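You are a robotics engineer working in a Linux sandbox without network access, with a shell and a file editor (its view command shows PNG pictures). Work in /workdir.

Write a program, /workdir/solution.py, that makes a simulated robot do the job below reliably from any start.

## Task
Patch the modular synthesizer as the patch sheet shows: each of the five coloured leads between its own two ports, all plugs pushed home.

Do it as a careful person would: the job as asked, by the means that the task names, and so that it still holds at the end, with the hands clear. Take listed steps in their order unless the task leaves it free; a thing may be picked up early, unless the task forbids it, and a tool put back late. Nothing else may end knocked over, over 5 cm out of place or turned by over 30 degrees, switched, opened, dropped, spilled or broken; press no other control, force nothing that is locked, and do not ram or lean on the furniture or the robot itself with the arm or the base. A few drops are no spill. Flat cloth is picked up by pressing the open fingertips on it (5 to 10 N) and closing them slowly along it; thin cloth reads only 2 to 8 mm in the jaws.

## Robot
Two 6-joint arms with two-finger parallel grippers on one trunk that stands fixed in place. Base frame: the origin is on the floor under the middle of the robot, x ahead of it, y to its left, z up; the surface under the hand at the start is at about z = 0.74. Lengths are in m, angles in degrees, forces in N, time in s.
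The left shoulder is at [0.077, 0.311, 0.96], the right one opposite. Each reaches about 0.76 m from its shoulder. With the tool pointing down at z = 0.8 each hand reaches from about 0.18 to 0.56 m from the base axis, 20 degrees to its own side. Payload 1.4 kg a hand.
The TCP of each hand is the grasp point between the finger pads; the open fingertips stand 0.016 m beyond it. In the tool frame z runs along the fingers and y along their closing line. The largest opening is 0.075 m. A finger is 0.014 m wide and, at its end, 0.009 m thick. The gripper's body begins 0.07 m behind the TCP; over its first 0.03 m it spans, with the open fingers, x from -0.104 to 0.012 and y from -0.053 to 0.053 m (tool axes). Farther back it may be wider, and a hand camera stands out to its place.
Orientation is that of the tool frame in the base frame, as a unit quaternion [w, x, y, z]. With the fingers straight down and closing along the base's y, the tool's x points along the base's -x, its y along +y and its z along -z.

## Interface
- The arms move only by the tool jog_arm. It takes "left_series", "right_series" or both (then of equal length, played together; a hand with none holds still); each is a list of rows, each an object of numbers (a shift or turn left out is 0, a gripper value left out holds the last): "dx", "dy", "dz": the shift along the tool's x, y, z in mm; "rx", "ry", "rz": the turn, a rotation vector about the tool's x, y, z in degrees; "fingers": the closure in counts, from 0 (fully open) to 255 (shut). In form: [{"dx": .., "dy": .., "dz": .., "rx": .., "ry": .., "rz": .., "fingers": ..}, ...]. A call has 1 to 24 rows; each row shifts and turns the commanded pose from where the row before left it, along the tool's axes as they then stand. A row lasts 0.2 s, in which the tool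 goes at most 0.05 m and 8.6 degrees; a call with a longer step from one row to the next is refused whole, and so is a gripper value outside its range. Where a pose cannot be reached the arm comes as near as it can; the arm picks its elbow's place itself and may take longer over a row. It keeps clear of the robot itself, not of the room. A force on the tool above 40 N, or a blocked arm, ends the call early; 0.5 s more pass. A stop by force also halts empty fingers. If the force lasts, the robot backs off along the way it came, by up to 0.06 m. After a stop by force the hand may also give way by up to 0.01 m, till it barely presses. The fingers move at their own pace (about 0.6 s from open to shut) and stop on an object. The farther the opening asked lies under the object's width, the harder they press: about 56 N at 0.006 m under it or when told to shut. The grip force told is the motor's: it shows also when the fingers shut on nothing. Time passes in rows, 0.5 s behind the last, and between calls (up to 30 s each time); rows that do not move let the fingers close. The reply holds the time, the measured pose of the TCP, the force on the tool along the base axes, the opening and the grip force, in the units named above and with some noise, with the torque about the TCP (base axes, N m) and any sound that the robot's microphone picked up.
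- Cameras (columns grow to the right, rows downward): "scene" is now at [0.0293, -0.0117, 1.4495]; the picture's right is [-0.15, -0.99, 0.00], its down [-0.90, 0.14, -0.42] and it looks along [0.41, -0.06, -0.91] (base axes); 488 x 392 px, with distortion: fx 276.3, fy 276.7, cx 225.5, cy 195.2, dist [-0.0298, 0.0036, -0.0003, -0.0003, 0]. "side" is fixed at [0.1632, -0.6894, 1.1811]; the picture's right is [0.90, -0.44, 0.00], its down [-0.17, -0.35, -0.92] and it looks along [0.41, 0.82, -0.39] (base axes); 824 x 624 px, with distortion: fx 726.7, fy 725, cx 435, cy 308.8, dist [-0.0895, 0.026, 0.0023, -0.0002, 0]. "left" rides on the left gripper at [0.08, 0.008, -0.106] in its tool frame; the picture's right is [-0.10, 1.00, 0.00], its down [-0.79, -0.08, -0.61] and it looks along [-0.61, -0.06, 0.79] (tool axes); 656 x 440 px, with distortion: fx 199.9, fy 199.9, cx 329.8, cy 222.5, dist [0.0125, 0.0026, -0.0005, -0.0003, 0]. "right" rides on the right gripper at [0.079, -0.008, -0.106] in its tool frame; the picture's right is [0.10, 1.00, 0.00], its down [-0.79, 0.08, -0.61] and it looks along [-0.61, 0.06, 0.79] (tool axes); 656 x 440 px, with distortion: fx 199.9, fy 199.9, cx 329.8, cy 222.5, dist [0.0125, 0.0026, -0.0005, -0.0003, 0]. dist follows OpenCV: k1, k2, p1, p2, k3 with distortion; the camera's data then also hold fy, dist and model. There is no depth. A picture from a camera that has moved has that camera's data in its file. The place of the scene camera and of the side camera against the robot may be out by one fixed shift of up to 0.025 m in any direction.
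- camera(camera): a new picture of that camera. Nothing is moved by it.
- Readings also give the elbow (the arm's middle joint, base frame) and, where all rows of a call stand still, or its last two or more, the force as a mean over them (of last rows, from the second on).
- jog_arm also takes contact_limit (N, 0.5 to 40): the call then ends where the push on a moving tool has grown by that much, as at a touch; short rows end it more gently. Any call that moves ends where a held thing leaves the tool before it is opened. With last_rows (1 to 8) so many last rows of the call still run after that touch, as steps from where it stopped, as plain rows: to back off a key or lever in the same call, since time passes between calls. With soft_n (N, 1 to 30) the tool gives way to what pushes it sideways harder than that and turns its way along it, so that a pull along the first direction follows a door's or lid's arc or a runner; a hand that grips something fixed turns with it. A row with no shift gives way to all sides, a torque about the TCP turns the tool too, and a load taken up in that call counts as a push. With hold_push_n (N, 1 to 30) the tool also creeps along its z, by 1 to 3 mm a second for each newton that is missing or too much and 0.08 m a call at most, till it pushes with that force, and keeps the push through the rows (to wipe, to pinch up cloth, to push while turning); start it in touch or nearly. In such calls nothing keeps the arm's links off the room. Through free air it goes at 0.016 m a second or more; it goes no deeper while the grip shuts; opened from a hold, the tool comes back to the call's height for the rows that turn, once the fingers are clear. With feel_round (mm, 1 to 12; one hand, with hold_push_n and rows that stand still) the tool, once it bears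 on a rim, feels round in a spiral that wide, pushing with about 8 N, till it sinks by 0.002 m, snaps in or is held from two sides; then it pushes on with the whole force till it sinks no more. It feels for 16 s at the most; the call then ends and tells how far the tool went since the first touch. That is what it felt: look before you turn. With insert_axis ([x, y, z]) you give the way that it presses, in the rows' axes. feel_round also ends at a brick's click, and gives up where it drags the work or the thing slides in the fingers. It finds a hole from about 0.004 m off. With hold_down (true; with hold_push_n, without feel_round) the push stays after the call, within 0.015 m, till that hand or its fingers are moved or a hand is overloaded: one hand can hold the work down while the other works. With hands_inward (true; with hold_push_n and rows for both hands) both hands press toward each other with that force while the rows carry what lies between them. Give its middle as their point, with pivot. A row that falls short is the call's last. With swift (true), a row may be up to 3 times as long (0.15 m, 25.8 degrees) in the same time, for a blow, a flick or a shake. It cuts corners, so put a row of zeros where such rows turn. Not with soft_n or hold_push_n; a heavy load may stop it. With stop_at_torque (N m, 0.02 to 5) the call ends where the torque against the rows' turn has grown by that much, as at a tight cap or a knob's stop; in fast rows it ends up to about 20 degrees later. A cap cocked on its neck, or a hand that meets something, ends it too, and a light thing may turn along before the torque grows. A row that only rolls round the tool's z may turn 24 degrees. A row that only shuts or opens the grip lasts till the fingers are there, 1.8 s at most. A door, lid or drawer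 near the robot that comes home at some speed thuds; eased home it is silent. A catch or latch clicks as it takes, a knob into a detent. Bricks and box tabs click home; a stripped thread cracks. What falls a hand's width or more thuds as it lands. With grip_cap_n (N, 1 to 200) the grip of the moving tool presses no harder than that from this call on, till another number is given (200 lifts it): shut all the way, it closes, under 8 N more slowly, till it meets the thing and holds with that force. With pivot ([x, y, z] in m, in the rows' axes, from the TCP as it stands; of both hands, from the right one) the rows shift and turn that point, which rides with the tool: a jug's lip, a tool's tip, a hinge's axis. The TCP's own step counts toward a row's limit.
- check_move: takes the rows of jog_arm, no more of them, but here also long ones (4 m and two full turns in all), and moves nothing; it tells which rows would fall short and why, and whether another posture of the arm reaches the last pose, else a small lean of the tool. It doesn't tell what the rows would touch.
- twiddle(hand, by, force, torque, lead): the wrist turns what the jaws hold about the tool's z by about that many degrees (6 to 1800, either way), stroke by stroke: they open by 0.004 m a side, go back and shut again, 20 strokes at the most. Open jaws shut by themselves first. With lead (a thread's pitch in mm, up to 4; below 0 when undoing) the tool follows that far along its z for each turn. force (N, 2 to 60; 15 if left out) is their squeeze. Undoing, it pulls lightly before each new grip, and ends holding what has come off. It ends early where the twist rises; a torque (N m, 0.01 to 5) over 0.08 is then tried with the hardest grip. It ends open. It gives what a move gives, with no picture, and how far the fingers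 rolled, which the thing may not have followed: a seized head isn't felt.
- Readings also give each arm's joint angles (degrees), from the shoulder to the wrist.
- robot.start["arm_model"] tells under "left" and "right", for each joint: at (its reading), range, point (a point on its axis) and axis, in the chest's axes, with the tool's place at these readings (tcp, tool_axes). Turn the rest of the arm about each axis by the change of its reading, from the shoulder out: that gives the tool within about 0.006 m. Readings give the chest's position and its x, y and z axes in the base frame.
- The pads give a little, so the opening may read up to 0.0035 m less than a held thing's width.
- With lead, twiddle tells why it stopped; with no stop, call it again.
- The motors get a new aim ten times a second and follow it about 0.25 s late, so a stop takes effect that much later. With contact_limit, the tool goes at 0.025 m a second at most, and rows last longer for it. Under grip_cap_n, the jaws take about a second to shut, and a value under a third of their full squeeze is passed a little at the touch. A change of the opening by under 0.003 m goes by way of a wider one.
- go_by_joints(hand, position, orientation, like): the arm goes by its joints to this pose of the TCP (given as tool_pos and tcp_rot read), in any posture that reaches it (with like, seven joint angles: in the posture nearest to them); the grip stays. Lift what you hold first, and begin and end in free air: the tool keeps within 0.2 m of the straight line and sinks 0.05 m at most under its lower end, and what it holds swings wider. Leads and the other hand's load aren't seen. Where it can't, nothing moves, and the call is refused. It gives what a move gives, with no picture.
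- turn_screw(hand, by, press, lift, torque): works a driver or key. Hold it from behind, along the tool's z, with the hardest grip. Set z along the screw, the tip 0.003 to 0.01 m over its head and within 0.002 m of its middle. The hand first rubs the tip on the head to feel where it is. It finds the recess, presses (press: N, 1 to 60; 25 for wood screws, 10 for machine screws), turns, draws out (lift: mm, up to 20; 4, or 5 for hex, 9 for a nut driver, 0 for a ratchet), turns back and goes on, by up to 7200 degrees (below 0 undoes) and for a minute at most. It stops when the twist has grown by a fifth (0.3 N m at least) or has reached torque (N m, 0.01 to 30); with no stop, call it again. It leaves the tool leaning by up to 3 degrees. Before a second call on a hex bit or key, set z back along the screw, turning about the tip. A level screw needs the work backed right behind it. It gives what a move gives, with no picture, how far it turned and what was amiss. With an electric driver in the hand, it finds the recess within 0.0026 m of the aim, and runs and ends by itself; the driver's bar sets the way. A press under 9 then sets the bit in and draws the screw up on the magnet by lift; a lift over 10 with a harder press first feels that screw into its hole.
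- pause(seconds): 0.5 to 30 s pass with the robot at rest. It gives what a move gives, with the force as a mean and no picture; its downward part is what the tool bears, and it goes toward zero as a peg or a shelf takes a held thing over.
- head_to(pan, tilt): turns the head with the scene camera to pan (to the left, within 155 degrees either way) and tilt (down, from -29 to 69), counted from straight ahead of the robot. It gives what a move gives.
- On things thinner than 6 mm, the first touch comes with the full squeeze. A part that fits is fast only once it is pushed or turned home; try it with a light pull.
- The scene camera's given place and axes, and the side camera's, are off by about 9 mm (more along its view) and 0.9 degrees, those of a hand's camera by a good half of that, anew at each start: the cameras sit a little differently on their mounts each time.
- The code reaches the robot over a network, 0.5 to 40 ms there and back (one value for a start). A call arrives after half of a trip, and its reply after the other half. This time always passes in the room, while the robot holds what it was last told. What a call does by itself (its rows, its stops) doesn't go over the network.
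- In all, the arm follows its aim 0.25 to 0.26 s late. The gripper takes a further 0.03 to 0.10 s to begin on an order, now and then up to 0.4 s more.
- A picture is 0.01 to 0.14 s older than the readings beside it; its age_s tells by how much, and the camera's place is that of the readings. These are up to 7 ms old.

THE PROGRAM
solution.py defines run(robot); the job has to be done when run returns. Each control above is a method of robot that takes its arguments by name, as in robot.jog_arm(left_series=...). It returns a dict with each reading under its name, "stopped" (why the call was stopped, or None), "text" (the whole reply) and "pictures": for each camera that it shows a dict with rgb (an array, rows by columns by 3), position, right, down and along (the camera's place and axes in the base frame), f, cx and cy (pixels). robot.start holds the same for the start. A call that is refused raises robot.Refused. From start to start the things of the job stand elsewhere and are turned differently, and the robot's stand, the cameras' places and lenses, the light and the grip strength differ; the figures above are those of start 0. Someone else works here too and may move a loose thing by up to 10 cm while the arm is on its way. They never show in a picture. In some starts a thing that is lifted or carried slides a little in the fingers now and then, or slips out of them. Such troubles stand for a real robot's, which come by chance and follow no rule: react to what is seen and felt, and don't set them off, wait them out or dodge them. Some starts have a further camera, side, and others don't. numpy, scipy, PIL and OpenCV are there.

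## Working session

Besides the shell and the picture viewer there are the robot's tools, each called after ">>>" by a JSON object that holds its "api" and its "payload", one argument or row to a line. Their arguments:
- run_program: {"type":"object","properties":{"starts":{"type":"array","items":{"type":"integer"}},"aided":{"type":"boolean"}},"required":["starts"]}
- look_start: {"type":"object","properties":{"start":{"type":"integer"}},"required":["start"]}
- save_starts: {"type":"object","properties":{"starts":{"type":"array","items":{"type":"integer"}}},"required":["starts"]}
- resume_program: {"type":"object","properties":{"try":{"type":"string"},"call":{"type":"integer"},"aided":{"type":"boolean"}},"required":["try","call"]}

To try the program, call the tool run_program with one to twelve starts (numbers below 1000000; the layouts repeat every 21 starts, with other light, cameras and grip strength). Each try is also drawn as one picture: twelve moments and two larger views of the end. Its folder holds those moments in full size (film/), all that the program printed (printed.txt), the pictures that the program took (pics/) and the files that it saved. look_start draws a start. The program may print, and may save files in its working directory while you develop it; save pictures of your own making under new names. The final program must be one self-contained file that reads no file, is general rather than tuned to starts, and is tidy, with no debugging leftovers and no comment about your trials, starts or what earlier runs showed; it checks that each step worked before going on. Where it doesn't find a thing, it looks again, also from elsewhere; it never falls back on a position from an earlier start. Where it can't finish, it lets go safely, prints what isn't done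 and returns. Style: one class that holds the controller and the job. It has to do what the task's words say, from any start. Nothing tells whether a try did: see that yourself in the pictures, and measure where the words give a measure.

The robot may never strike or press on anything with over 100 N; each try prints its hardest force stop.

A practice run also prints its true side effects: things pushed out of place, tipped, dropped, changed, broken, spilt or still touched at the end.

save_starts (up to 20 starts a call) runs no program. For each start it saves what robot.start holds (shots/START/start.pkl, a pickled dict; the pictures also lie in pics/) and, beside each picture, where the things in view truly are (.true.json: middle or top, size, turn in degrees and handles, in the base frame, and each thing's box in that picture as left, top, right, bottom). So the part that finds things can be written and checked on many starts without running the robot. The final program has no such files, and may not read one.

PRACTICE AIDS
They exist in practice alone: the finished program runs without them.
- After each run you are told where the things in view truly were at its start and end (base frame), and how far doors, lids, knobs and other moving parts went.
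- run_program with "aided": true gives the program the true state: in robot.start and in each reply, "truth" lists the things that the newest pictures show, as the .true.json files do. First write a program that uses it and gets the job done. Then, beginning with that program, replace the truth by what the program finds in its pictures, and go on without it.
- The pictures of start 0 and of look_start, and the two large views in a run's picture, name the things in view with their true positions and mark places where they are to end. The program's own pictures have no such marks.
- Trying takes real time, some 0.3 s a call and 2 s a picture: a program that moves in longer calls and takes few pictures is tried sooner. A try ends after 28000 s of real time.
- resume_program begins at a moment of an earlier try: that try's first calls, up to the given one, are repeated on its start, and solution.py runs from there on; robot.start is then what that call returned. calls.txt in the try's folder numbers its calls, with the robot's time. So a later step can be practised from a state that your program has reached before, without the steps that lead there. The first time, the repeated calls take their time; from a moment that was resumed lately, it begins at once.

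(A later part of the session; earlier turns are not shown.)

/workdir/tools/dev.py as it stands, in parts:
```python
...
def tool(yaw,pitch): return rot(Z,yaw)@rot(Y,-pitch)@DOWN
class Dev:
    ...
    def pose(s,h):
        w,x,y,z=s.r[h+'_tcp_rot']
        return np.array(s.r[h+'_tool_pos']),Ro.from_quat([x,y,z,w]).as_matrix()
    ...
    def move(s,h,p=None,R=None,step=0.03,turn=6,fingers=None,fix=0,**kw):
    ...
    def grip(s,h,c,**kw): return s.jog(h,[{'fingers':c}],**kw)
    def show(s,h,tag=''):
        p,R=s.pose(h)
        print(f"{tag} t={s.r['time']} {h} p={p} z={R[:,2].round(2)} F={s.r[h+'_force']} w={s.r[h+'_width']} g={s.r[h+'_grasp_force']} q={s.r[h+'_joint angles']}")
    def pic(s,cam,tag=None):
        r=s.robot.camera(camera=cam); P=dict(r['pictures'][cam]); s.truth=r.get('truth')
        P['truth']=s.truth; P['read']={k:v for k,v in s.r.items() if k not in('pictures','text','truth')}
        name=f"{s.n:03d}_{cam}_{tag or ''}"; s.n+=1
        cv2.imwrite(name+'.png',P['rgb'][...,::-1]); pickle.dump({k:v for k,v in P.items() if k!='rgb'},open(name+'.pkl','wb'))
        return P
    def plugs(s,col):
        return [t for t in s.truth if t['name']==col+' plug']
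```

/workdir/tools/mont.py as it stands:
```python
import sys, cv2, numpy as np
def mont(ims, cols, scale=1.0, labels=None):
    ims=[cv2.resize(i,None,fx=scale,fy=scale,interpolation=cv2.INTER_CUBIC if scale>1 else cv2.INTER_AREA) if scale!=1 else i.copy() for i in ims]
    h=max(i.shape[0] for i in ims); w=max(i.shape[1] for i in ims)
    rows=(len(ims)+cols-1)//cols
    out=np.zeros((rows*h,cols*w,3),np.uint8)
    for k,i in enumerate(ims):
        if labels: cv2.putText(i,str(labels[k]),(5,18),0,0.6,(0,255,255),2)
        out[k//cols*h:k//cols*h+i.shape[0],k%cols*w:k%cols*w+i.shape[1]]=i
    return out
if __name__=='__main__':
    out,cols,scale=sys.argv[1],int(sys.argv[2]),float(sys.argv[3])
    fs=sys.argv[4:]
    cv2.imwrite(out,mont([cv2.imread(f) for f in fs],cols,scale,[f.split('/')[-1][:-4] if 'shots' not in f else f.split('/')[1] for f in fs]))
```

>>> {"api": "run_program", "payload": {
  "starts": [1],
  "aided": true
}}

```text
start 1: the program ran to its end; ended at 24 s after 31 calls; force stops 0; side effects: none; picture: runs/004_start1/film.png
truly, at the start (base frame, m): red synth lead middle [0.304, -0.059, 0.743]; red plug middle [0.4, -0.043, 0.746], turned -93.0 degrees; red plug middle [0.398, -0.085, 0.746], turned -93.0 degrees; yellow synth lead middle [0.39, 0.304, 0.743]; yellow plug middle [0.488, 0.304, 0.746], turned -103.0 degrees; yellow plug middle [0.479, 0.263, 0.746], turned -103.0 degrees; green synth lead middle [0.453, -0.21, 0.743]; green plug middle [0.551, -0.203, 0.746], turned -98.0 degrees; green plug middle [0.545, -0.245, 0.746], turned -98.0 degrees; blue synth lead middle [0.302, 0.119, 0.743]; blue plug middle [0.395, 0.149, 0.746], turned -84.0 degrees; blue plug middle [0.399, 0.108, 0.746],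 turned -84.0 degrees; white synth lead middle [0.279, 0.039, 0.743]; white plug middle [0.371, 0.073, 0.746], turned -82.0 degrees; white plug middle [0.377, 0.031, 0.746], turned -82.0 degrees; low block middle [0.305, 0.368, 0.755], turned -94.0 degrees
truly, at the end (base frame, m): red synth lead middle [0.304, -0.059, 0.743]; red plug middle [0.4, -0.043, 0.746], turned -93.0 degrees; red plug middle [0.398, -0.085, 0.746], turned -93.0 degrees; yellow synth lead middle [0.39, 0.304, 0.743]; yellow plug middle [0.488, 0.304, 0.746], turned -103.0 degrees; yellow plug middle [0.479, 0.263, 0.746], turned -103.0 degrees; green synth lead middle [0.453, -0.21, 0.743]; green plug middle [0.551, -0.203, 0.746], turned -98.0 degrees; green plug middle [0.545, -0.245, 0.746], turned -98.0 degrees; blue synth lead middle [0.302, 0.119, 0.743]; blue plug middle [0.395, 0.149, 0.746], turned -84.0 degrees; blue plug middle [0.399, 0.108, 0.746], turned -84.0 degrees; white synth lead middle [0.279, 0.039, 0.743]; white plug middle [0.371, 0.073, 0.746], turned -82.0 degrees; white plug middle [0.377, 0.031, 0.746], turned -82.0 degrees; modular synthesizer middle [0.556, 0.048, 0.766], turned -86.0 degrees
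 t=9.0 right p=[ 0.4494 -0.0489  0.9504] z=[ 0.17  0.03 -0.98] F=[-7.0, -4.4, -2.9] w=0.0749 g=0.1 q=[32.2, 49.5, 0.0, 39.7, 81.5, 93.8, 21.8]
  > right hand out of reach, approached as far as the arm can: row 3 (row 3: the arm can't take that pose from this posture; short by 0.01 m and 0.0 degrees)
  > right hand out of reach, approached as far as the arm can: row 1 (row 1: the arm can't take that pose from this posture; short by 0.004 m and 0.0 degrees)
 t=10.9 right p=[ 0.5126 -0.0525  0.8955] z=[ 0.23  0.03 -0.97] F=[-1.3, -0.8, -0.1] w=0.0749 g=0.1 q=[28.7, 67.8, 0.0, 17.6, 81.9, 94.7, 18.2]
  > right hand out of reach, approached as far as the arm can: row 1 (row 1: the arm can't take that pose from this posture; short by 0.013 m and 1.0 degrees)
  > right hand out of reach, approached as far as the arm can: row 1 (row 1: the arm can't take that pose from this posture; short by 0.019 m and 2.0 degrees)
 t=12.4 right p=[ 0.5213 -0.0353  0.8956] z=[ 0.29  0.05 -0.95] F=[-2.2, -1.7, 0.1] w=0.0749 g=0.1 q=[30.1, 67.9, 0.0, 17.6, 78.2, 95.8, 19.2]
  > right hand out of reach, approached as far as the arm can: row 1 (row 1: the arm can't take that pose from this posture; short by 0.011 m and 1.0 degrees)
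  > right hand out of reach, approached as far as the arm can: row 1 (row 1: the arm can't take that pose from this posture; short by 0.01 m and 1.0 degrees)
 t=14.0 right p=[ 0.5262 -0.0033  0.8861] z=[ 0.36  0.06 -0.93] F=[2.4, 0.8, -2.8] w=0.0749 g=0.0 q=[33.3, 70.9, 0.0, 14.5, 74.7, 98.4, 21.7]
  > right hand out of reach, approached as far as the arm can: row 2 (row 2: the arm can't take that pose from this posture; short by 0.02 m and 3.0 degrees)
  > right hand out of reach, approached as far as the arm can: row 1 (row 1: the arm can't take that pose from this posture; short by 0.01 m and 2.0 degrees)
 t=15.7 right p=[ 0.535  -0.0494  0.8642] z=[ 0.29  0.01 -0.96] F=[-3.8, -3.3, -1.5] w=0.0749 g=0.0 q=[28.3, 70.5, 0.0, 19.6, 74.9, 97.2, 22.1]
 t=18.0 right p=[ 0.4005 -0.0464  0.8314] z=[ 0.01  0.01 -1.  ] F=[4.4, 1.4, 0.6] w=0.0749 g=0.0 q=[33.4, 47.6, 0.0, 71.3, 60.6, 89.9, 33.4]
 t=23.9 left p=[0.4    0.0998 0.8992] z=[-0.01 -0.65 -0.76] F=[-2.9, 0.3, -1.0] w=0.075 g=0.0 q=[20.4, 19.0, 0.0, 104.2, 41.0, 52.6, -64.6]
```

```bash
cd /workdir/runs/004_start1; ls *.png; python3 ../../tools/mont.py ../../v/a.png 3 1 000* 001* 002*png 003*png 004*png 006*png 007*png 010*png 011*png 2>&1 | tail -1;  python3 ../../tools/mont.py ../../v/a.png 3 1 00[0-4]*.png 00[78]*.png 01[01]*png
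```

```text
000_scene_clear.png
001_scene_clear55.png
002_right_0.png
003_right_1.png
004_right_2.png
005_side_2.png
006_right_3.png
007_right_4.png
008_right_5.png
009_side_5.png
010_left_sidev.png
011_right_closed.png
012_side_.png
film.png
AttributeError: 'NoneType' object has no attribute 'copy'
```

View /workdir/v/a.png

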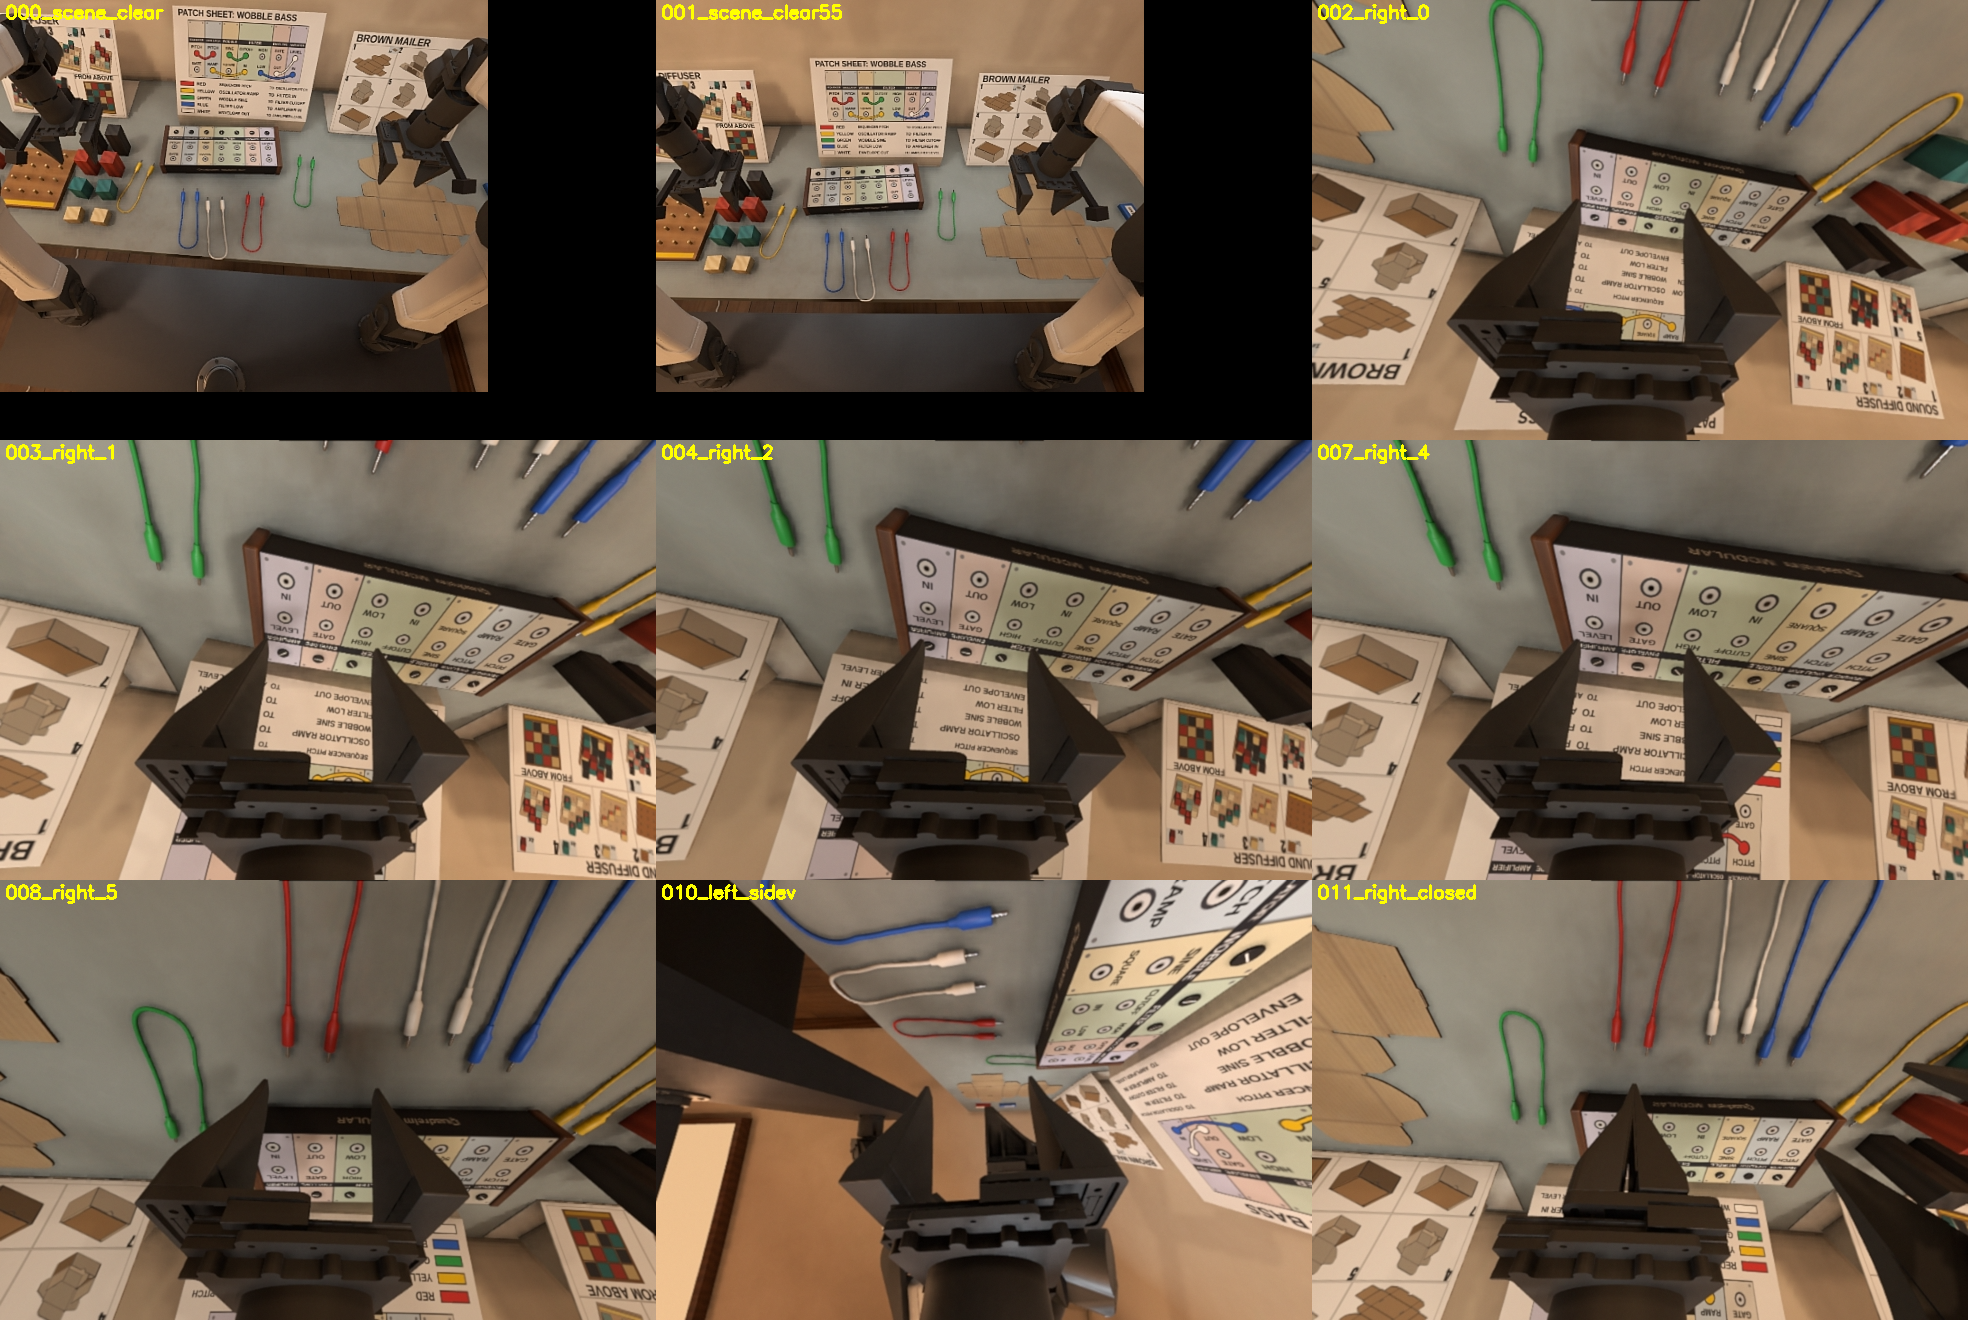

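```bash
cd /workdir; cat > tools/cam.py <<'E'
import numpy as np, cv2, pickle, json
class Cam:
    def __init__(s,P,rgb=None):
        s.K=np.array([[P['f'],0,P['cx']],[0,P.get('fy',P['f']),P['cy']],[0,0,1.]]); s.D=np.array(P.get('dist',np.zeros(5)),float)
        R=np.array([P['right'],P['down'],P['along']],float); u,_,v=np.linalg.svd(R); s.R=u@v
        s.p=np.array(P['position'],float); s.rgb=P.get('rgb',rgb); s.P=P
    def proj(s,Xw):
        Xw=np.asarray(Xw,float); c=(Xw-s.p)@s.R.T; z=np.maximum(c[...,2],1e-3)
        x=c[...,0]/z; y=c[...,1]/z; r2=np.minimum(x*x+y*y,6); k1,k2,p1,p2,_=s.D
        g=1+k1*r2+k2*r2*r2
        return np.stack([s.K[0,0]*(x*g+2*p1*x*y+p2*(r2+2*x*x))+s.K[0,2],s.K[1,1]*(y*g+p1*(r2+2*y*y)+2*p2*x*y)+s.K[1,2]],-1)
    def ray(s,uv):
        n=cv2.undistortPoints(np.asarray(uv,float).reshape(-1,1,2),s.K,s.D).reshape(-1,2)
        d=np.c_[n,np.ones(len(n))]@s.R; return d/np.linalg.norm(d,axis=1)[:,None]
    def plane(s,uv,z):
        d=s.ray(uv); return s.p+d*((z-s.p[2])/d[:,2])[:,None]
    def sample(s,Xw,img=None):
        m=s.proj(Xw).astype(np.float32); return cv2.remap(s.rgb if img is None else img,m[...,0],m[...,1],cv2.INTER_CUBIC)
def load(name):
    P=pickle.load(open(name+'.pkl','rb')); return Cam(P,cv2.imread(name+'.png')[...,::-1].copy())
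E
python3 - <<'E'
import sys; sys.path.insert(0,'tools')
from cam import *
from scipy.optimize import least_squares
from scipy.spatial.transform import Rotation as Ro
np.set_printoptions(precision=4,suppress=True,linewidth=200)
c=load('runs/004_start1/003_right_1')
# ports: front row col6..col0, back row col6..col0
fr=[(286,140),(334,151),(380,160),(423,169),(464,177),(503,185),(539,192)]
bk=[(287,178),(327,185),(365,192),(401,199),(436,205),(468,212),(499,217)]
g=cv2.GaussianBlur(cv2.cvtColor(c.rgb,cv2.COLOR_RGB2GRAY).astype(np.float32),(0,0),0.7)
uv=np.array(fr+bk,float)
def refine(u):
    x,y=np.round(u).astype(int); w=g[y-2:y+3,x-2:x+3]; j,i=np.unravel_index(w.argmin(),w.shape); x+=i-2;y+=j-2
    return x+0.5*(g[y,x-1]-g[y,x+1])/(g[y,x-1]-2*g[y,x]+g[y,x+1]), y+0.5*(g[y-1,x]-g[y+1,x])/(g[y-1,x]-2*g[y,x]+g[y+1,x])
uv=np.array([refine(u) for u in uv])
R0,p0=c.R.copy(),c.p.copy()
def model(dx,x0=-0.05): return np.array([[x0+r*dx,(k-3)*0.048,0] for r in(0,1) for k in range(7)])
Rs=Ro.from_euler('z',4,degrees=True).as_matrix(); O=np.array([0.556,0.048,0.782])
def res(v):
    c.R=R0@Ro.from_rotvec(v[:3]).as_matrix(); c.p=p0+v[3:6]
    return (c.proj(model(v[6])@Rs.T+O)-uv).ravel()
r=least_squares(res,[0,0,0,0,0,0,0.045]); print(np.degrees(r.x[:3]),r.x[3:],np.std(r.fun)); res(r.x)
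xs=np.arange(0.09,-0.1,-0.0002); ys=np.arange(0.19,-0.19,-0.0002)
G=np.stack(np.meshgrid(xs,ys,indexing='ij')+(np.zeros((len(xs),len(ys))),),-1)
im=c.sample(G@Rs.T+O)[...,::-1].copy()
for x in np.arange(-0.09,0.09,0.01):
    i=int(round((0.09-x)/0.0002)); cv2.line(im,(0,i),(25,i),(0,255,0)); cv2.putText(im,f"{x*1000:.0f}",(28,i+4),0,0.45,(0,255,0))
for y in np.arange(-0.18,0.181,0.02):
    i=int(round((0.19-y)/0.0002)); cv2.line(im,(i,im.shape[0]-25),(i,im.shape[0]),(0,255,0)); cv2.putText(im,f"{y*1000:.0f}",(i,im.shape[0]-28),0,0.45,(0,255,0))
cv2.imwrite('v/a.png',im)
E
```

```text
[ 0.4657  2.0136 -0.6677] [-0.0153 -0.0023 -0.0207  0.0481] 1.1584078997716831
```

View /workdir/v/a.png

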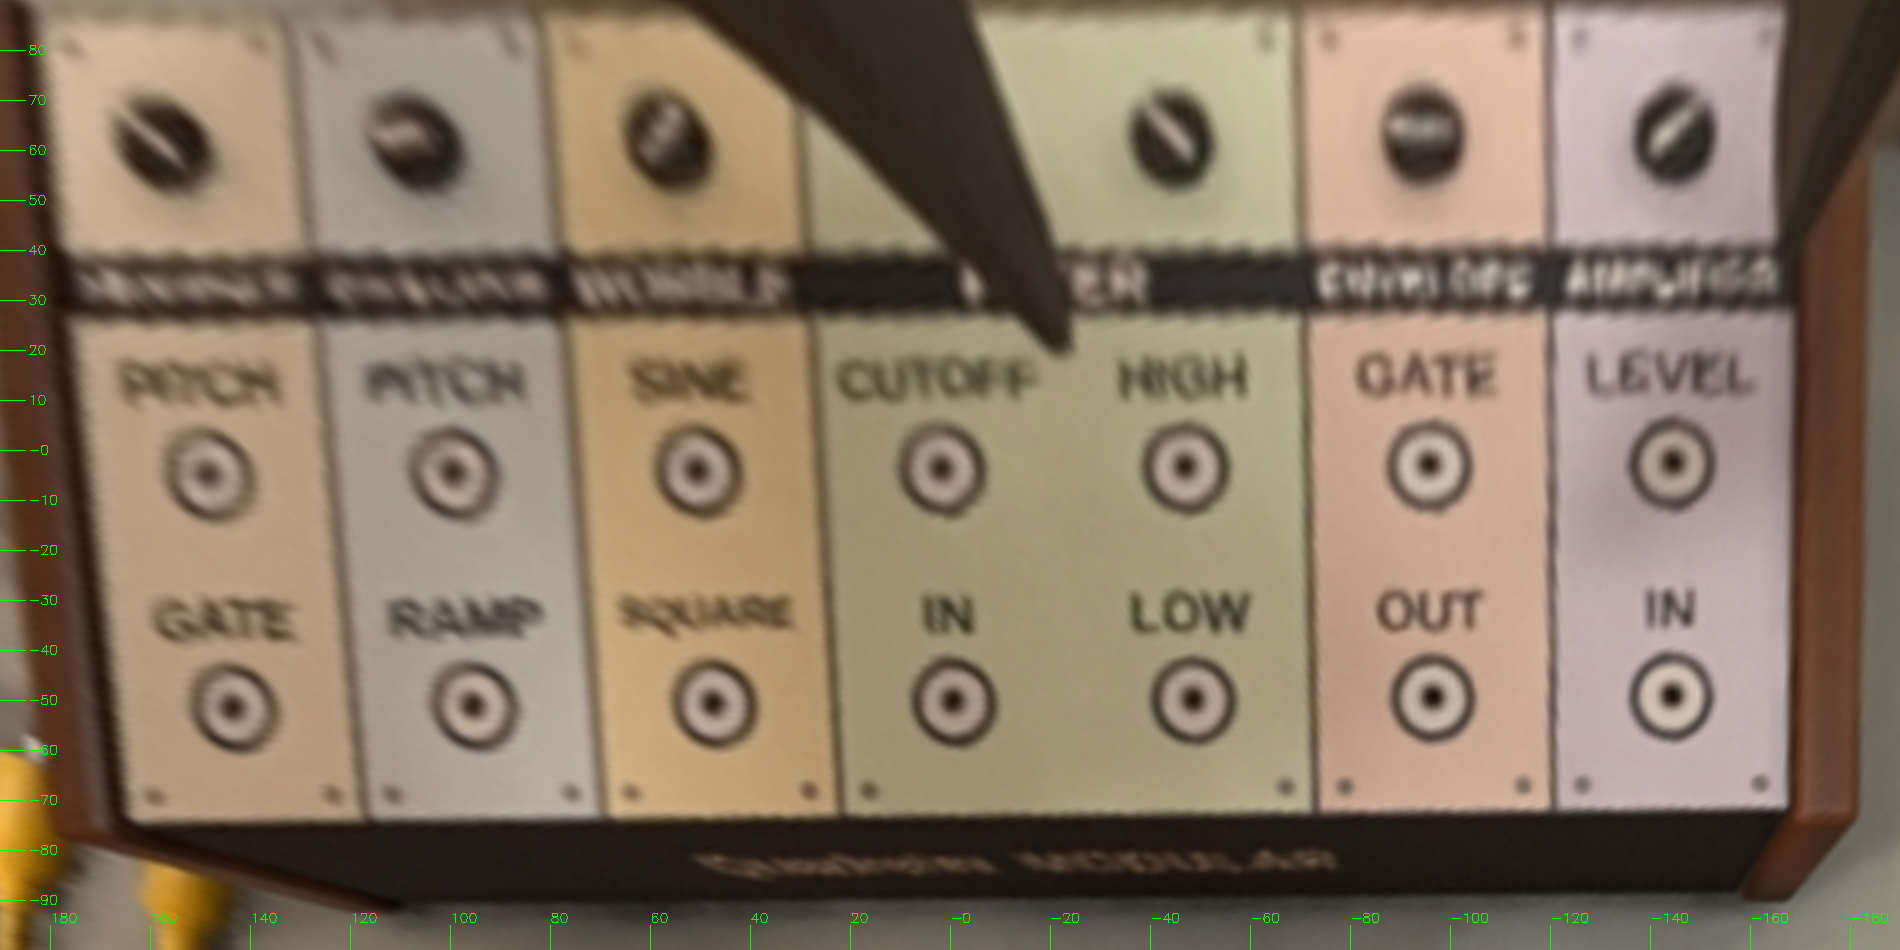

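```bash
cd /workdir; cat > tools/pan0.py <<'E'
import sys; sys.path.insert(0,'tools')
from cam import *
from scipy.optimize import least_squares
from scipy.spatial.transform import Rotation as Ro
np.set_printoptions(precision=4,suppress=True,linewidth=200)
S=0.0005
def ringT():
    a=np.arange(-20,21)*S; r=np.hypot(*np.meshgrid(a,a))
    t=np.where(r<0.002,0,np.where(r<0.007,1,np.where(r<0.0088,0.1,0.7))).astype(np.float32)
    return cv2.GaussianBlur(t,(0,0),1.5)
T=ringT()
def find(c,W,Rs,rad):
    n=20+int(rad/S); a=np.arange(-n,n+1)*S
    G=np.stack(np.meshgrid(a,a,indexing='ij')+(np.zeros((len(a),len(a))),),-1)@Rs.T
    g=cv2.cvtColor(c.rgb,cv2.COLOR_RGB2GRAY).astype(np.float32); out=[];sc=[]
    for w in W:
        m=cv2.matchTemplate(c.sample(G+w,g),T,cv2.TM_CCOEFF_NORMED); i,j=np.unravel_index(m[1:-1,1:-1].argmax(),(m.shape[0]-2,)*2); i+=1;j+=1
        di=0.5*(m[i-1,j]-m[i+1,j])/(m[i-1,j]-2*m[i,j]+m[i+1,j]-1e-9); dj=0.5*(m[i,j-1]-m[i,j+1])/(m[i,j-1]-2*m[i,j]+m[i,j+1]-1e-9)
        out.append(c.proj(w+Rs@np.array([(i+di+20-n)*S,(j+dj+20-n)*S,0]))); sc.append(m[i,j])
    return np.array(out),np.array(sc)
def model(dx=0.048,dy=0.048,x0=-0.05): return np.array([[x0+r*dx,(3-k)*dy,0] for r in(0,1) for k in range(7)])
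def fit(c,O,Rs,free=False,dy=0.048,dx=0.048,verbose=True):
    R0,p0=c.R.copy(),c.p.copy(); v=np.r_[np.zeros(6),dx]
    def setp(v): c.R=R0@Ro.from_rotvec(v[:3]).as_matrix(); c.p=p0+v[3:6]
    for rad in(0.022,0.01,0.004,0.002):
        setp(v); uv,sc=find(c,model(v[6],dy)@Rs.T+O,Rs,rad); ok=sc>0.5
        def res(v):
            setp(v); return np.r_[(c.proj(model(v[6],dy)@Rs.T+O)-uv)[ok].ravel(),v[:3]*2,v[3:6]*10,(v[6]-dx)*(1 if free else 1e4)]
        r=least_squares(res,v,loss='soft_l1',f_scale=0.5); v=r.x
    setp(v)
    if verbose: print(np.degrees(v[:3]).round(2),(v[3:]*1000).round(1),ok.sum(),np.std(r.fun[:-7]).round(3),sc.round(1))
    return v
if __name__=='__main__':
    Rs=Ro.from_euler('z',4,degrees=True).as_matrix(); O=np.array([0.556,0.048,0.782])
    pl=np.array([[0.4,-0.043,0.7455],[0.398,-0.085,0.7455],[0.551,-0.203,0.7455],[0.545,-0.245,0.7455],[0.395,0.149,.7455],[0.399,0.108,.7455],[0.371,0.073,.7455],[0.377,0.031,.7455]])
    for n in('002_right_0','004_right_2','006_right_3','007_right_4','008_right_5','005_side_2','009_side_5','010_left_sidev','003_right_1'):
        c=load('runs/004_start1/'+n); print(n,end=' '); fit(c,O,Rs,True)
    xs=np.arange(0.09,-0.1,-0.0002); ys=np.arange(0.19,-0.19,-0.0002)
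    G=np.stack(np.meshgrid(xs,ys,indexing='ij')+(np.zeros((len(xs),len(ys))),),-1)
    im=c.sample(G@Rs.T+O)[...,::-1].copy()
    for x in np.arange(-0.09,0.09,0.01):
        i=int(round((0.09-x)/0.0002)); cv2.line(im,(0,i),(25,i),(0,255,0)); cv2.putText(im,f"{x*1000:.0f}",(28,i+4),0,0.6,(0,255,0))
    for y in np.arange(-0.18,0.181,0.02):
        i=int(round((0.19-y)/0.0002)); cv2.line(im,(i,im.shape[0]-25),(i,im.shape[0]),(0,255,0)); cv2.putText(im,f"{y*1000:.0f}",(i,im.shape[0]-28),0,0.6,(0,255,0))
    cv2.imwrite('v/a.png',cv2.resize(im,None,fx=0.7,fy=0.7,interpolation=cv2.INTER_AREA))
E
python3 tools/pan0.py
```

```text
002_right_0 [ 0.91 -1.75  0.08] [  2.4   1.8 -10.2  44. ] 13 0.028 [0.6 0.6 0.6 0.7 0.7 0.7 0.7 0.5 0.7 0.6 0.5 0.7 0.7 0.7]
004_right_2 [ 1.5  -3.1  -0.02] [ -3.5  -2.7 -16.5   0. ] 14 0.014 [0.6 0.7 0.7 0.7 0.7 0.7 0.7 0.6 0.7 0.7 0.7 0.7 0.7 0.7]
006_right_3 [ 0.78 -1.53 -0.03] [ -0.1  -2.2 -13.4  44. ] 14 0.039 [0.7 0.7 0.7 0.7 0.7 0.7 0.7 0.6 0.7 0.7 0.7 0.7 0.7 0.7]
007_right_4 [0. 0. 0.] [ 0.  0. -0. 48.] 0 nan [ 0.   0.   0.1  0.   0.   0.   0.1 -0.1  0.   0.1  0.2 -0.   0.1 -0. ]
008_right_5 [ 0.15 -0.39  0.24] [ 9.8  4.3 -5.8 43.9] 10 0.042 [ 0.6  0.6  0.5 -0.1  0.7  0.7  0.7  0.6  0.5  0.   0.2  0.7  0.7  0.6]
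005_side_2 [0. 0. 0.] [ 0.  0.  0. 48.] 0 nan [ 0.   0.   0.  -0.  -0.1 -0.1  0.1 -0.   0.2  0.2 -0.1  0.2  0.1  0.1]
009_side_5 [0. 0. 0.] [ 0.  0.  0. 48.] 0 nan [ 0.1  0.   0.  -0.  -0.1 -0.1  0.2 -0.   0.2  0.2 -0.1  0.2  0.1  0.1]
010_left_sidev [ 1.67 -2.83 -1.7 ] [  6.3 -32.  -10.2  44.1] 6 0.017 [0.  0.  0.7 0.7 0.6 0.4 0.3 0.  0.  0.4 0.6 0.6 0.5 0.3]
003_right_1 [ 0.83 -1.92 -0.17] [ -3.9   0.3 -12.6  44. ] 14 0.03 [0.6 0.7 0.7 0.7 0.7 0.7 0.7 0.6 0.6 0.6 0.7 0.7 0.7 0.7]
numpy/_core/_methods.py:222: RuntimeWarning: Degrees of freedom <= 0 for slice
  ret = _var(a, axis=axis, dtype=dtype, out=out, ddof=ddof,
numpy/_core/_methods.py:180: RuntimeWarning: invalid value encountered in divide
  arrmean = um.true_divide(arrmean, div, out=arrmean,
numpy/_core/_methods.py:214: RuntimeWarning: invalid value encountered in scalar divide
  ret = ret.dtype.type(ret / rcount)
```

View /workdir/v/a.png

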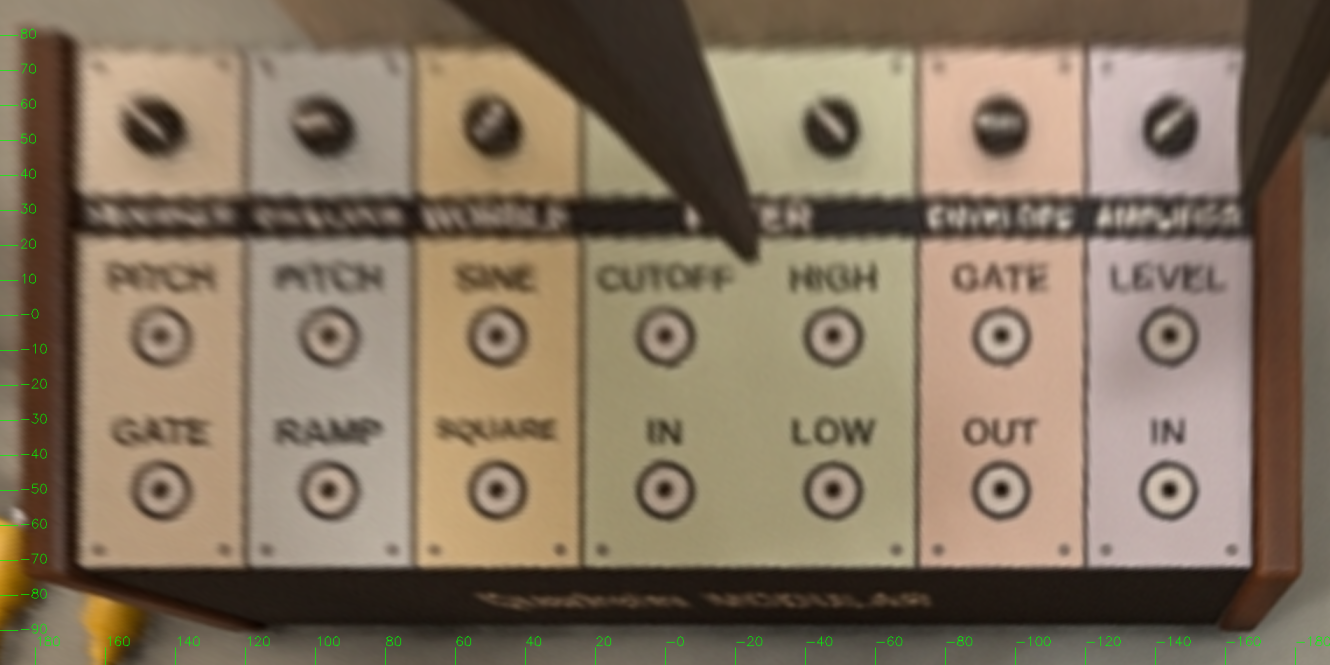

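```bash
cd /workdir; python3 - <<'E' 2>&1 | grep -v Warn
import sys; sys.path.insert(0,'tools')
from pan0 import *
Rs=Ro.from_euler('z',4,degrees=True).as_matrix(); O=np.array([0.556,0.048,0.785])-Rs@[0.002,0,0]
for n in('002_right_0','003_right_1','008_right_5','011_right_closed'):
    c=load('runs/004_start1/'+n); fit(c,O,Rs,dx=0.044)
    q=Rs.T@(c.p-O); print(q, 'height from front edge', q[2]*(0.016)/(-0.088-q[0]))
# fingertips
c=load('runs/004_start1/011_right_closed'); o=load('runs/004_start1/008_right_5')
ims=[]
for k in(c,o):
    r=k.P['read']; w,x,y,z=r['right_tcp_rot']; R=Ro.from_quat([x,y,z,w]).as_matrix(); p=np.array(r['right_tool_pos']); h=r['right_width']/2
    im=cv2.resize(k.rgb[150:350,220:430,::-1],None,fx=4,fy=4,interpolation=cv2.INTER_CUBIC); im=(255*(im/255.)**0.6).astype(np.uint8)
    for P in([0,h,0],[0,-h,0],[0.007,h,.016],[0.007,-h,.016],[-0.007,h,.016],[-0.007,-h,.016]):
        u=(k.proj(p+R@P)-[220,150]+0.5)*4; cv2.circle(im,tuple(u.astype(int).tolist()),3,(0,0,255) if P[2] else (0,255,0),-1)
    ims.append(im)
cv2.imwrite('v/a.png',np.hstack(ims))
E
cat > e2.py <<'E'
def run(robot):
    d=Dev(robot); h='right'
    def tr(tag):
        d.show(h,tag); d.pic('side',tag); d.pic(h,tag)
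        for t in d.plugs('red'): print('    ',t['centre'],t['yaw'],t['tilt'])
    d.move('left',[0.35,0.35,0.98],tool(0,0))
    g=np.array([0.394,-0.085,0.7455]); R=tool(-3,15)
    d.move(h,g+[0,0,0.06],R,fingers=150,fix=1); tr('above')
    d.move(h,g+[0,0,0.03],R,fix=1); tr('low')
    d.move(h,g+[0,0,0.0],R,step=0.005,contact_limit=5); tr('touch')
E
cat tools/dev.py e2.py > solution.py
```

```text
  ret = _var(a, axis=axis, dtype=dtype, out=out, ddof=ddof,
  arrmean = um.true_divide(arrmean, div, out=arrmean,
  ret = ret.dtype.type(ret / rcount)
[ 0.9  -1.8   0.07] [ 0.7  1.6 -7.  44. ] 13 0.029 [0.6 0.6 0.6 0.7 0.7 0.7 0.7 0.5 0.7 0.6 0.5 0.7 0.7 0.7]
[-0.204  -0.1058  0.2496] height from front edge 0.034415725904613476
[ 0. -0.  0.] [ 0.  0.  0. 44.] 0 nan [0.1 0.1 0.1 0.1 0.1 0.1 0.2 0.  0.1 0.  0.2 0.  0.1 0.1]
[-0.1475 -0.1153  0.1953] height from front edge 0.05251433795018599
[ 0.16 -0.35  0.25] [ 7.7  4.2 -2.9 44. ] 10 0.045 [ 0.6  0.6  0.5 -0.1  0.7  0.7  0.7  0.6  0.5  0.   0.2  0.7  0.7  0.6]
[-0.2308 -0.0831  0.1495] height from front edge 0.016741989519545034
[ 0.92 -1.55  0.15] [ 2.   3.6 -7.  44. ] 10 0.039 [ 0.6  0.6  0.6  0.7  0.7 -0.1  0.5  0.6  0.6  0.5  0.6 -0.1  0.   0.2]
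[-0.2372 -0.0863  0.2105] height from front edge 0.022570093058091333
```

View /workdir/v/a.png

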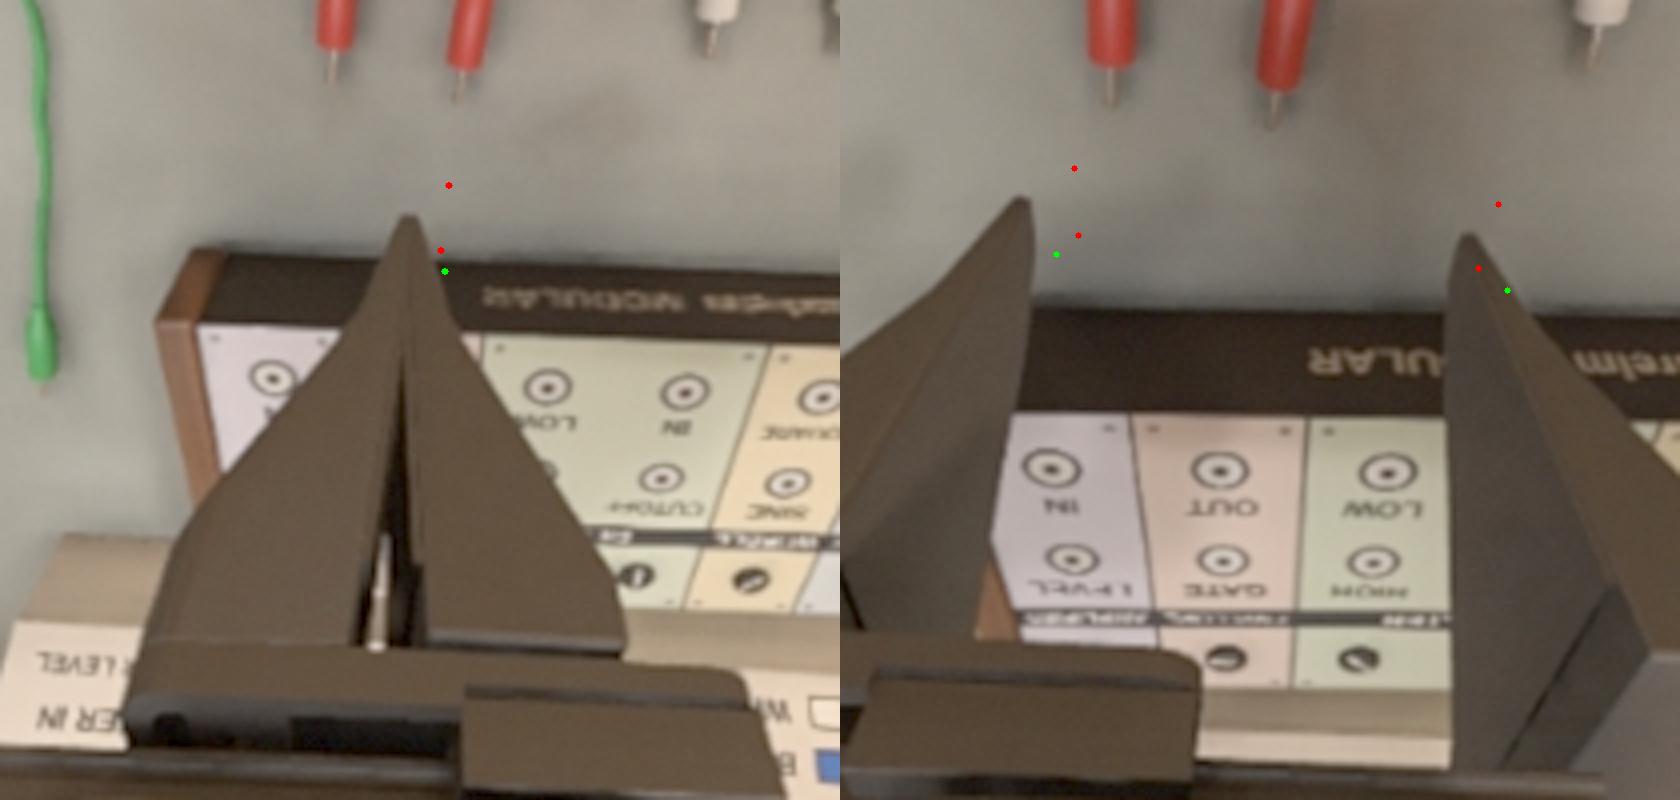

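>>> {"api": "run_program", "payload": {
  "starts": [1],
  "aided": true
}}

```text
start 1: the program ran to its end; ended at 8 s after 12 calls; force stops 0; side effects: none; picture: runs/005_start1/film.png
truly, at the start (base frame, m): red synth lead middle [0.304, -0.059, 0.743]; red plug middle [0.4, -0.043, 0.746], turned -93.0 degrees; red plug middle [0.398, -0.085, 0.746], turned -93.0 degrees; yellow synth lead middle [0.39, 0.304, 0.743]; yellow plug middle [0.488, 0.304, 0.746], turned -103.0 degrees; yellow plug middle [0.479, 0.263, 0.746], turned -103.0 degrees; green synth lead middle [0.453, -0.21, 0.743]; green plug middle [0.551, -0.203, 0.746], turned -98.0 degrees; green plug middle [0.545, -0.245, 0.746], turned -98.0 degrees; blue synth lead middle [0.302, 0.119, 0.743]; blue plug middle [0.395, 0.149, 0.746], turned -84.0 degrees; blue plug middle [0.399, 0.108, 0.746], turned -84.0 degrees; white synth lead middle [0.279, 0.039, 0.743]; white plug middle [0.371, 0.073, 0.746], turned -82.0 degrees; white plug middle [0.377, 0.031, 0.746], turned -82.0 degrees; low block middle [0.305, 0.368, 0.755], turned -94.0 degrees
truly, at the end (base frame, m): red synth lead middle [0.304, -0.059, 0.743]; red plug middle [0.4, -0.043, 0.746], turned -93.0 degrees; red plug middle [0.398, -0.085, 0.746], turned -93.0 degrees; yellow synth lead middle [0.39, 0.304, 0.743]; yellow plug middle [0.488, 0.304, 0.746], turned -103.0 degrees; yellow plug middle [0.479, 0.263, 0.746], turned -103.0 degrees; green synth lead middle [0.453, -0.21, 0.743]; green plug middle [0.551, -0.203, 0.746], turned -98.0 degrees; green plug middle [0.545, -0.245, 0.746], turned -98.0 degrees; blue synth lead middle [0.302, 0.119, 0.743]; blue plug middle [0.395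, 0.149, 0.746], turned -84.0 degrees; blue plug middle [0.399, 0.108, 0.746], turned -84.0 degrees; white synth lead middle [0.279, 0.039, 0.743]; white plug middle [0.371, 0.073, 0.746], turned -82.0 degrees; white plug middle [0.377, 0.031, 0.746], turned -82.0 degrees; short block middle [0.385, 0.368, 0.767], turned -86.0 degrees
above t=4.7 right p=[ 0.3928 -0.0855  0.8038] z=[ 0.26 -0.02 -0.97] F=[-0.3, -1.3, 1.3] w=0.0306 g=0.0 q=[32.9, 33.6, 0.0, 101.6, 32.8, 98.8, 35.0]
     [0.4, -0.043, 0.746] -93.0 90
     [0.398, -0.085, 0.746] -93.0 90
low t=6.3 right p=[ 0.3939 -0.0847  0.775 ] z=[ 0.26 -0.02 -0.97] F=[1.6, 1.5, -0.1] w=0.0306 g=0.0 q=[32.9, 37.1, 0.0, 103.6, 27.1, 98.8, 35.1]
     [0.4, -0.043, 0.746] -93.0 90
     [0.398, -0.085, 0.746] -93.0 90
  STOP stopped in row 4 (right hand): the force on the tool changed by as much as was asked; the commanded pose now lies on the row's line, as far along as the tool got
  > stopped in row 4 (right hand): the force on the tool changed by as much as was asked; the commanded pose now lies on the row's line, as far along as the tool got
touch t=7.7 right p=[ 0.3925 -0.0851  0.7637] z=[ 0.25 -0.02 -0.97] F=[-4.0, -3.4, 0.4] w=0.0306 g=0.1 q=[32.9, 38.7, 0.0, 103.8, 25.7, 98.8, 35.1]
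     [0.4, -0.043, 0.746] -93.0 90
     [0.398, -0.085, 0.746] -93.0 90
```

```bash
cd /workdir; cat > tools/zoom.py <<'E'
# zoom.py run hand size scale files... : crops about the TCP
import sys,glob; sys.path.insert(0,'/workdir/tools')
from cam import *
from mont import mont
run,h,size,cols=sys.argv[1],sys.argv[2],int(sys.argv[3]),int(sys.argv[4])
run=glob.glob(f'/workdir/runs/{run}*')[0]
fs=[f for pat in (sys.argv[5:] or ['']) for f in sorted(glob.glob(f'{run}/*{pat}*.pkl'))]
ims=[];L=[]
for f in fs:
    c=load(f[:-4]); u=c.proj(np.array(c.P['read'][h+'_tool_pos']))
    sz=size if 'side' in f else size*3//4
    im=cv2.getRectSubPix(c.rgb[...,::-1].copy(),(sz,sz),(float(u[0]),float(u[1])))
    im=cv2.resize(im,(400,400),interpolation=cv2.INTER_CUBIC); ims.append((255*(im/255.)**0.7).astype(np.uint8)); L.append(f.split('/')[-1][:-4])
cv2.imwrite('/workdir/v/a.png',mont(ims,cols,1,L))
E
python3 tools/zoom.py 005 right 200 3 side right
```

```text
(no output)
```

View /workdir/v/a.png

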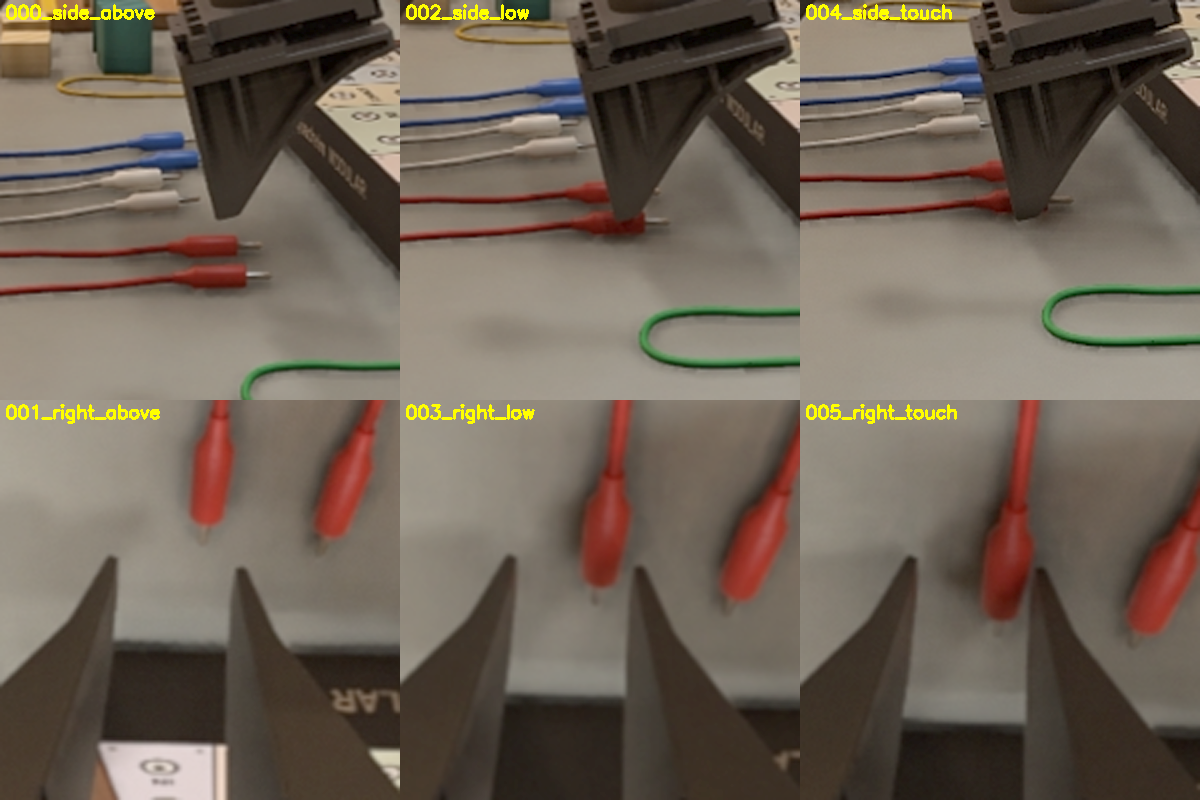

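```bash
cd /workdir; cat > e2.py <<'E'
def run(robot):
    d=Dev(robot); h='right'
    def tr(tag,own=True):
        d.show(h,tag); d.pic('side',tag)
        print('    ',[(t['centre'],t['yaw'],t['tilt']) for t in d.plugs('red')])
        if own: d.pic(h,tag)
    p,R=d.pose(h)
    d.move(h,p+[0,0.007,-0.003]); d.grip(h,255,grip_cap_n=12); tr('grip')
    d.move(h,[0.39,-0.08,0.90],tool(0,15)); tr('lift')
    d.move(h,[0.36,-0.08,1.13],tool(0,45)); robot.pause(seconds=2); tr('high',False); d.pic('scene')
    d.move(h,[0.36,-0.08,0.95],tool(0,15))
    d.move(h,[0.44,-0.08,0.81],tool(0,-10),fix=1); tr('pre')
    d.move(h,[0.452,-0.08,0.797],tool(0,-10),fix=1); tr('pre2')
    for x,z,pi in((0.462,0.797,-10),(0.472,0.798,-5),(0.480,0.798,5),(0.480,0.796,25),(0.478,0.793,45)):
        d.move(h,[x,-0.08,z],tool(0,pi),step=0.004,turn=4); tr('piv')
E
cat tools/dev.py e2.py > solution.py; tail -3 runs/005_start1/calls.txt
```

```text
10 7.7 s jog_arm
11 7.7 s camera
12 7.8 s camera
```

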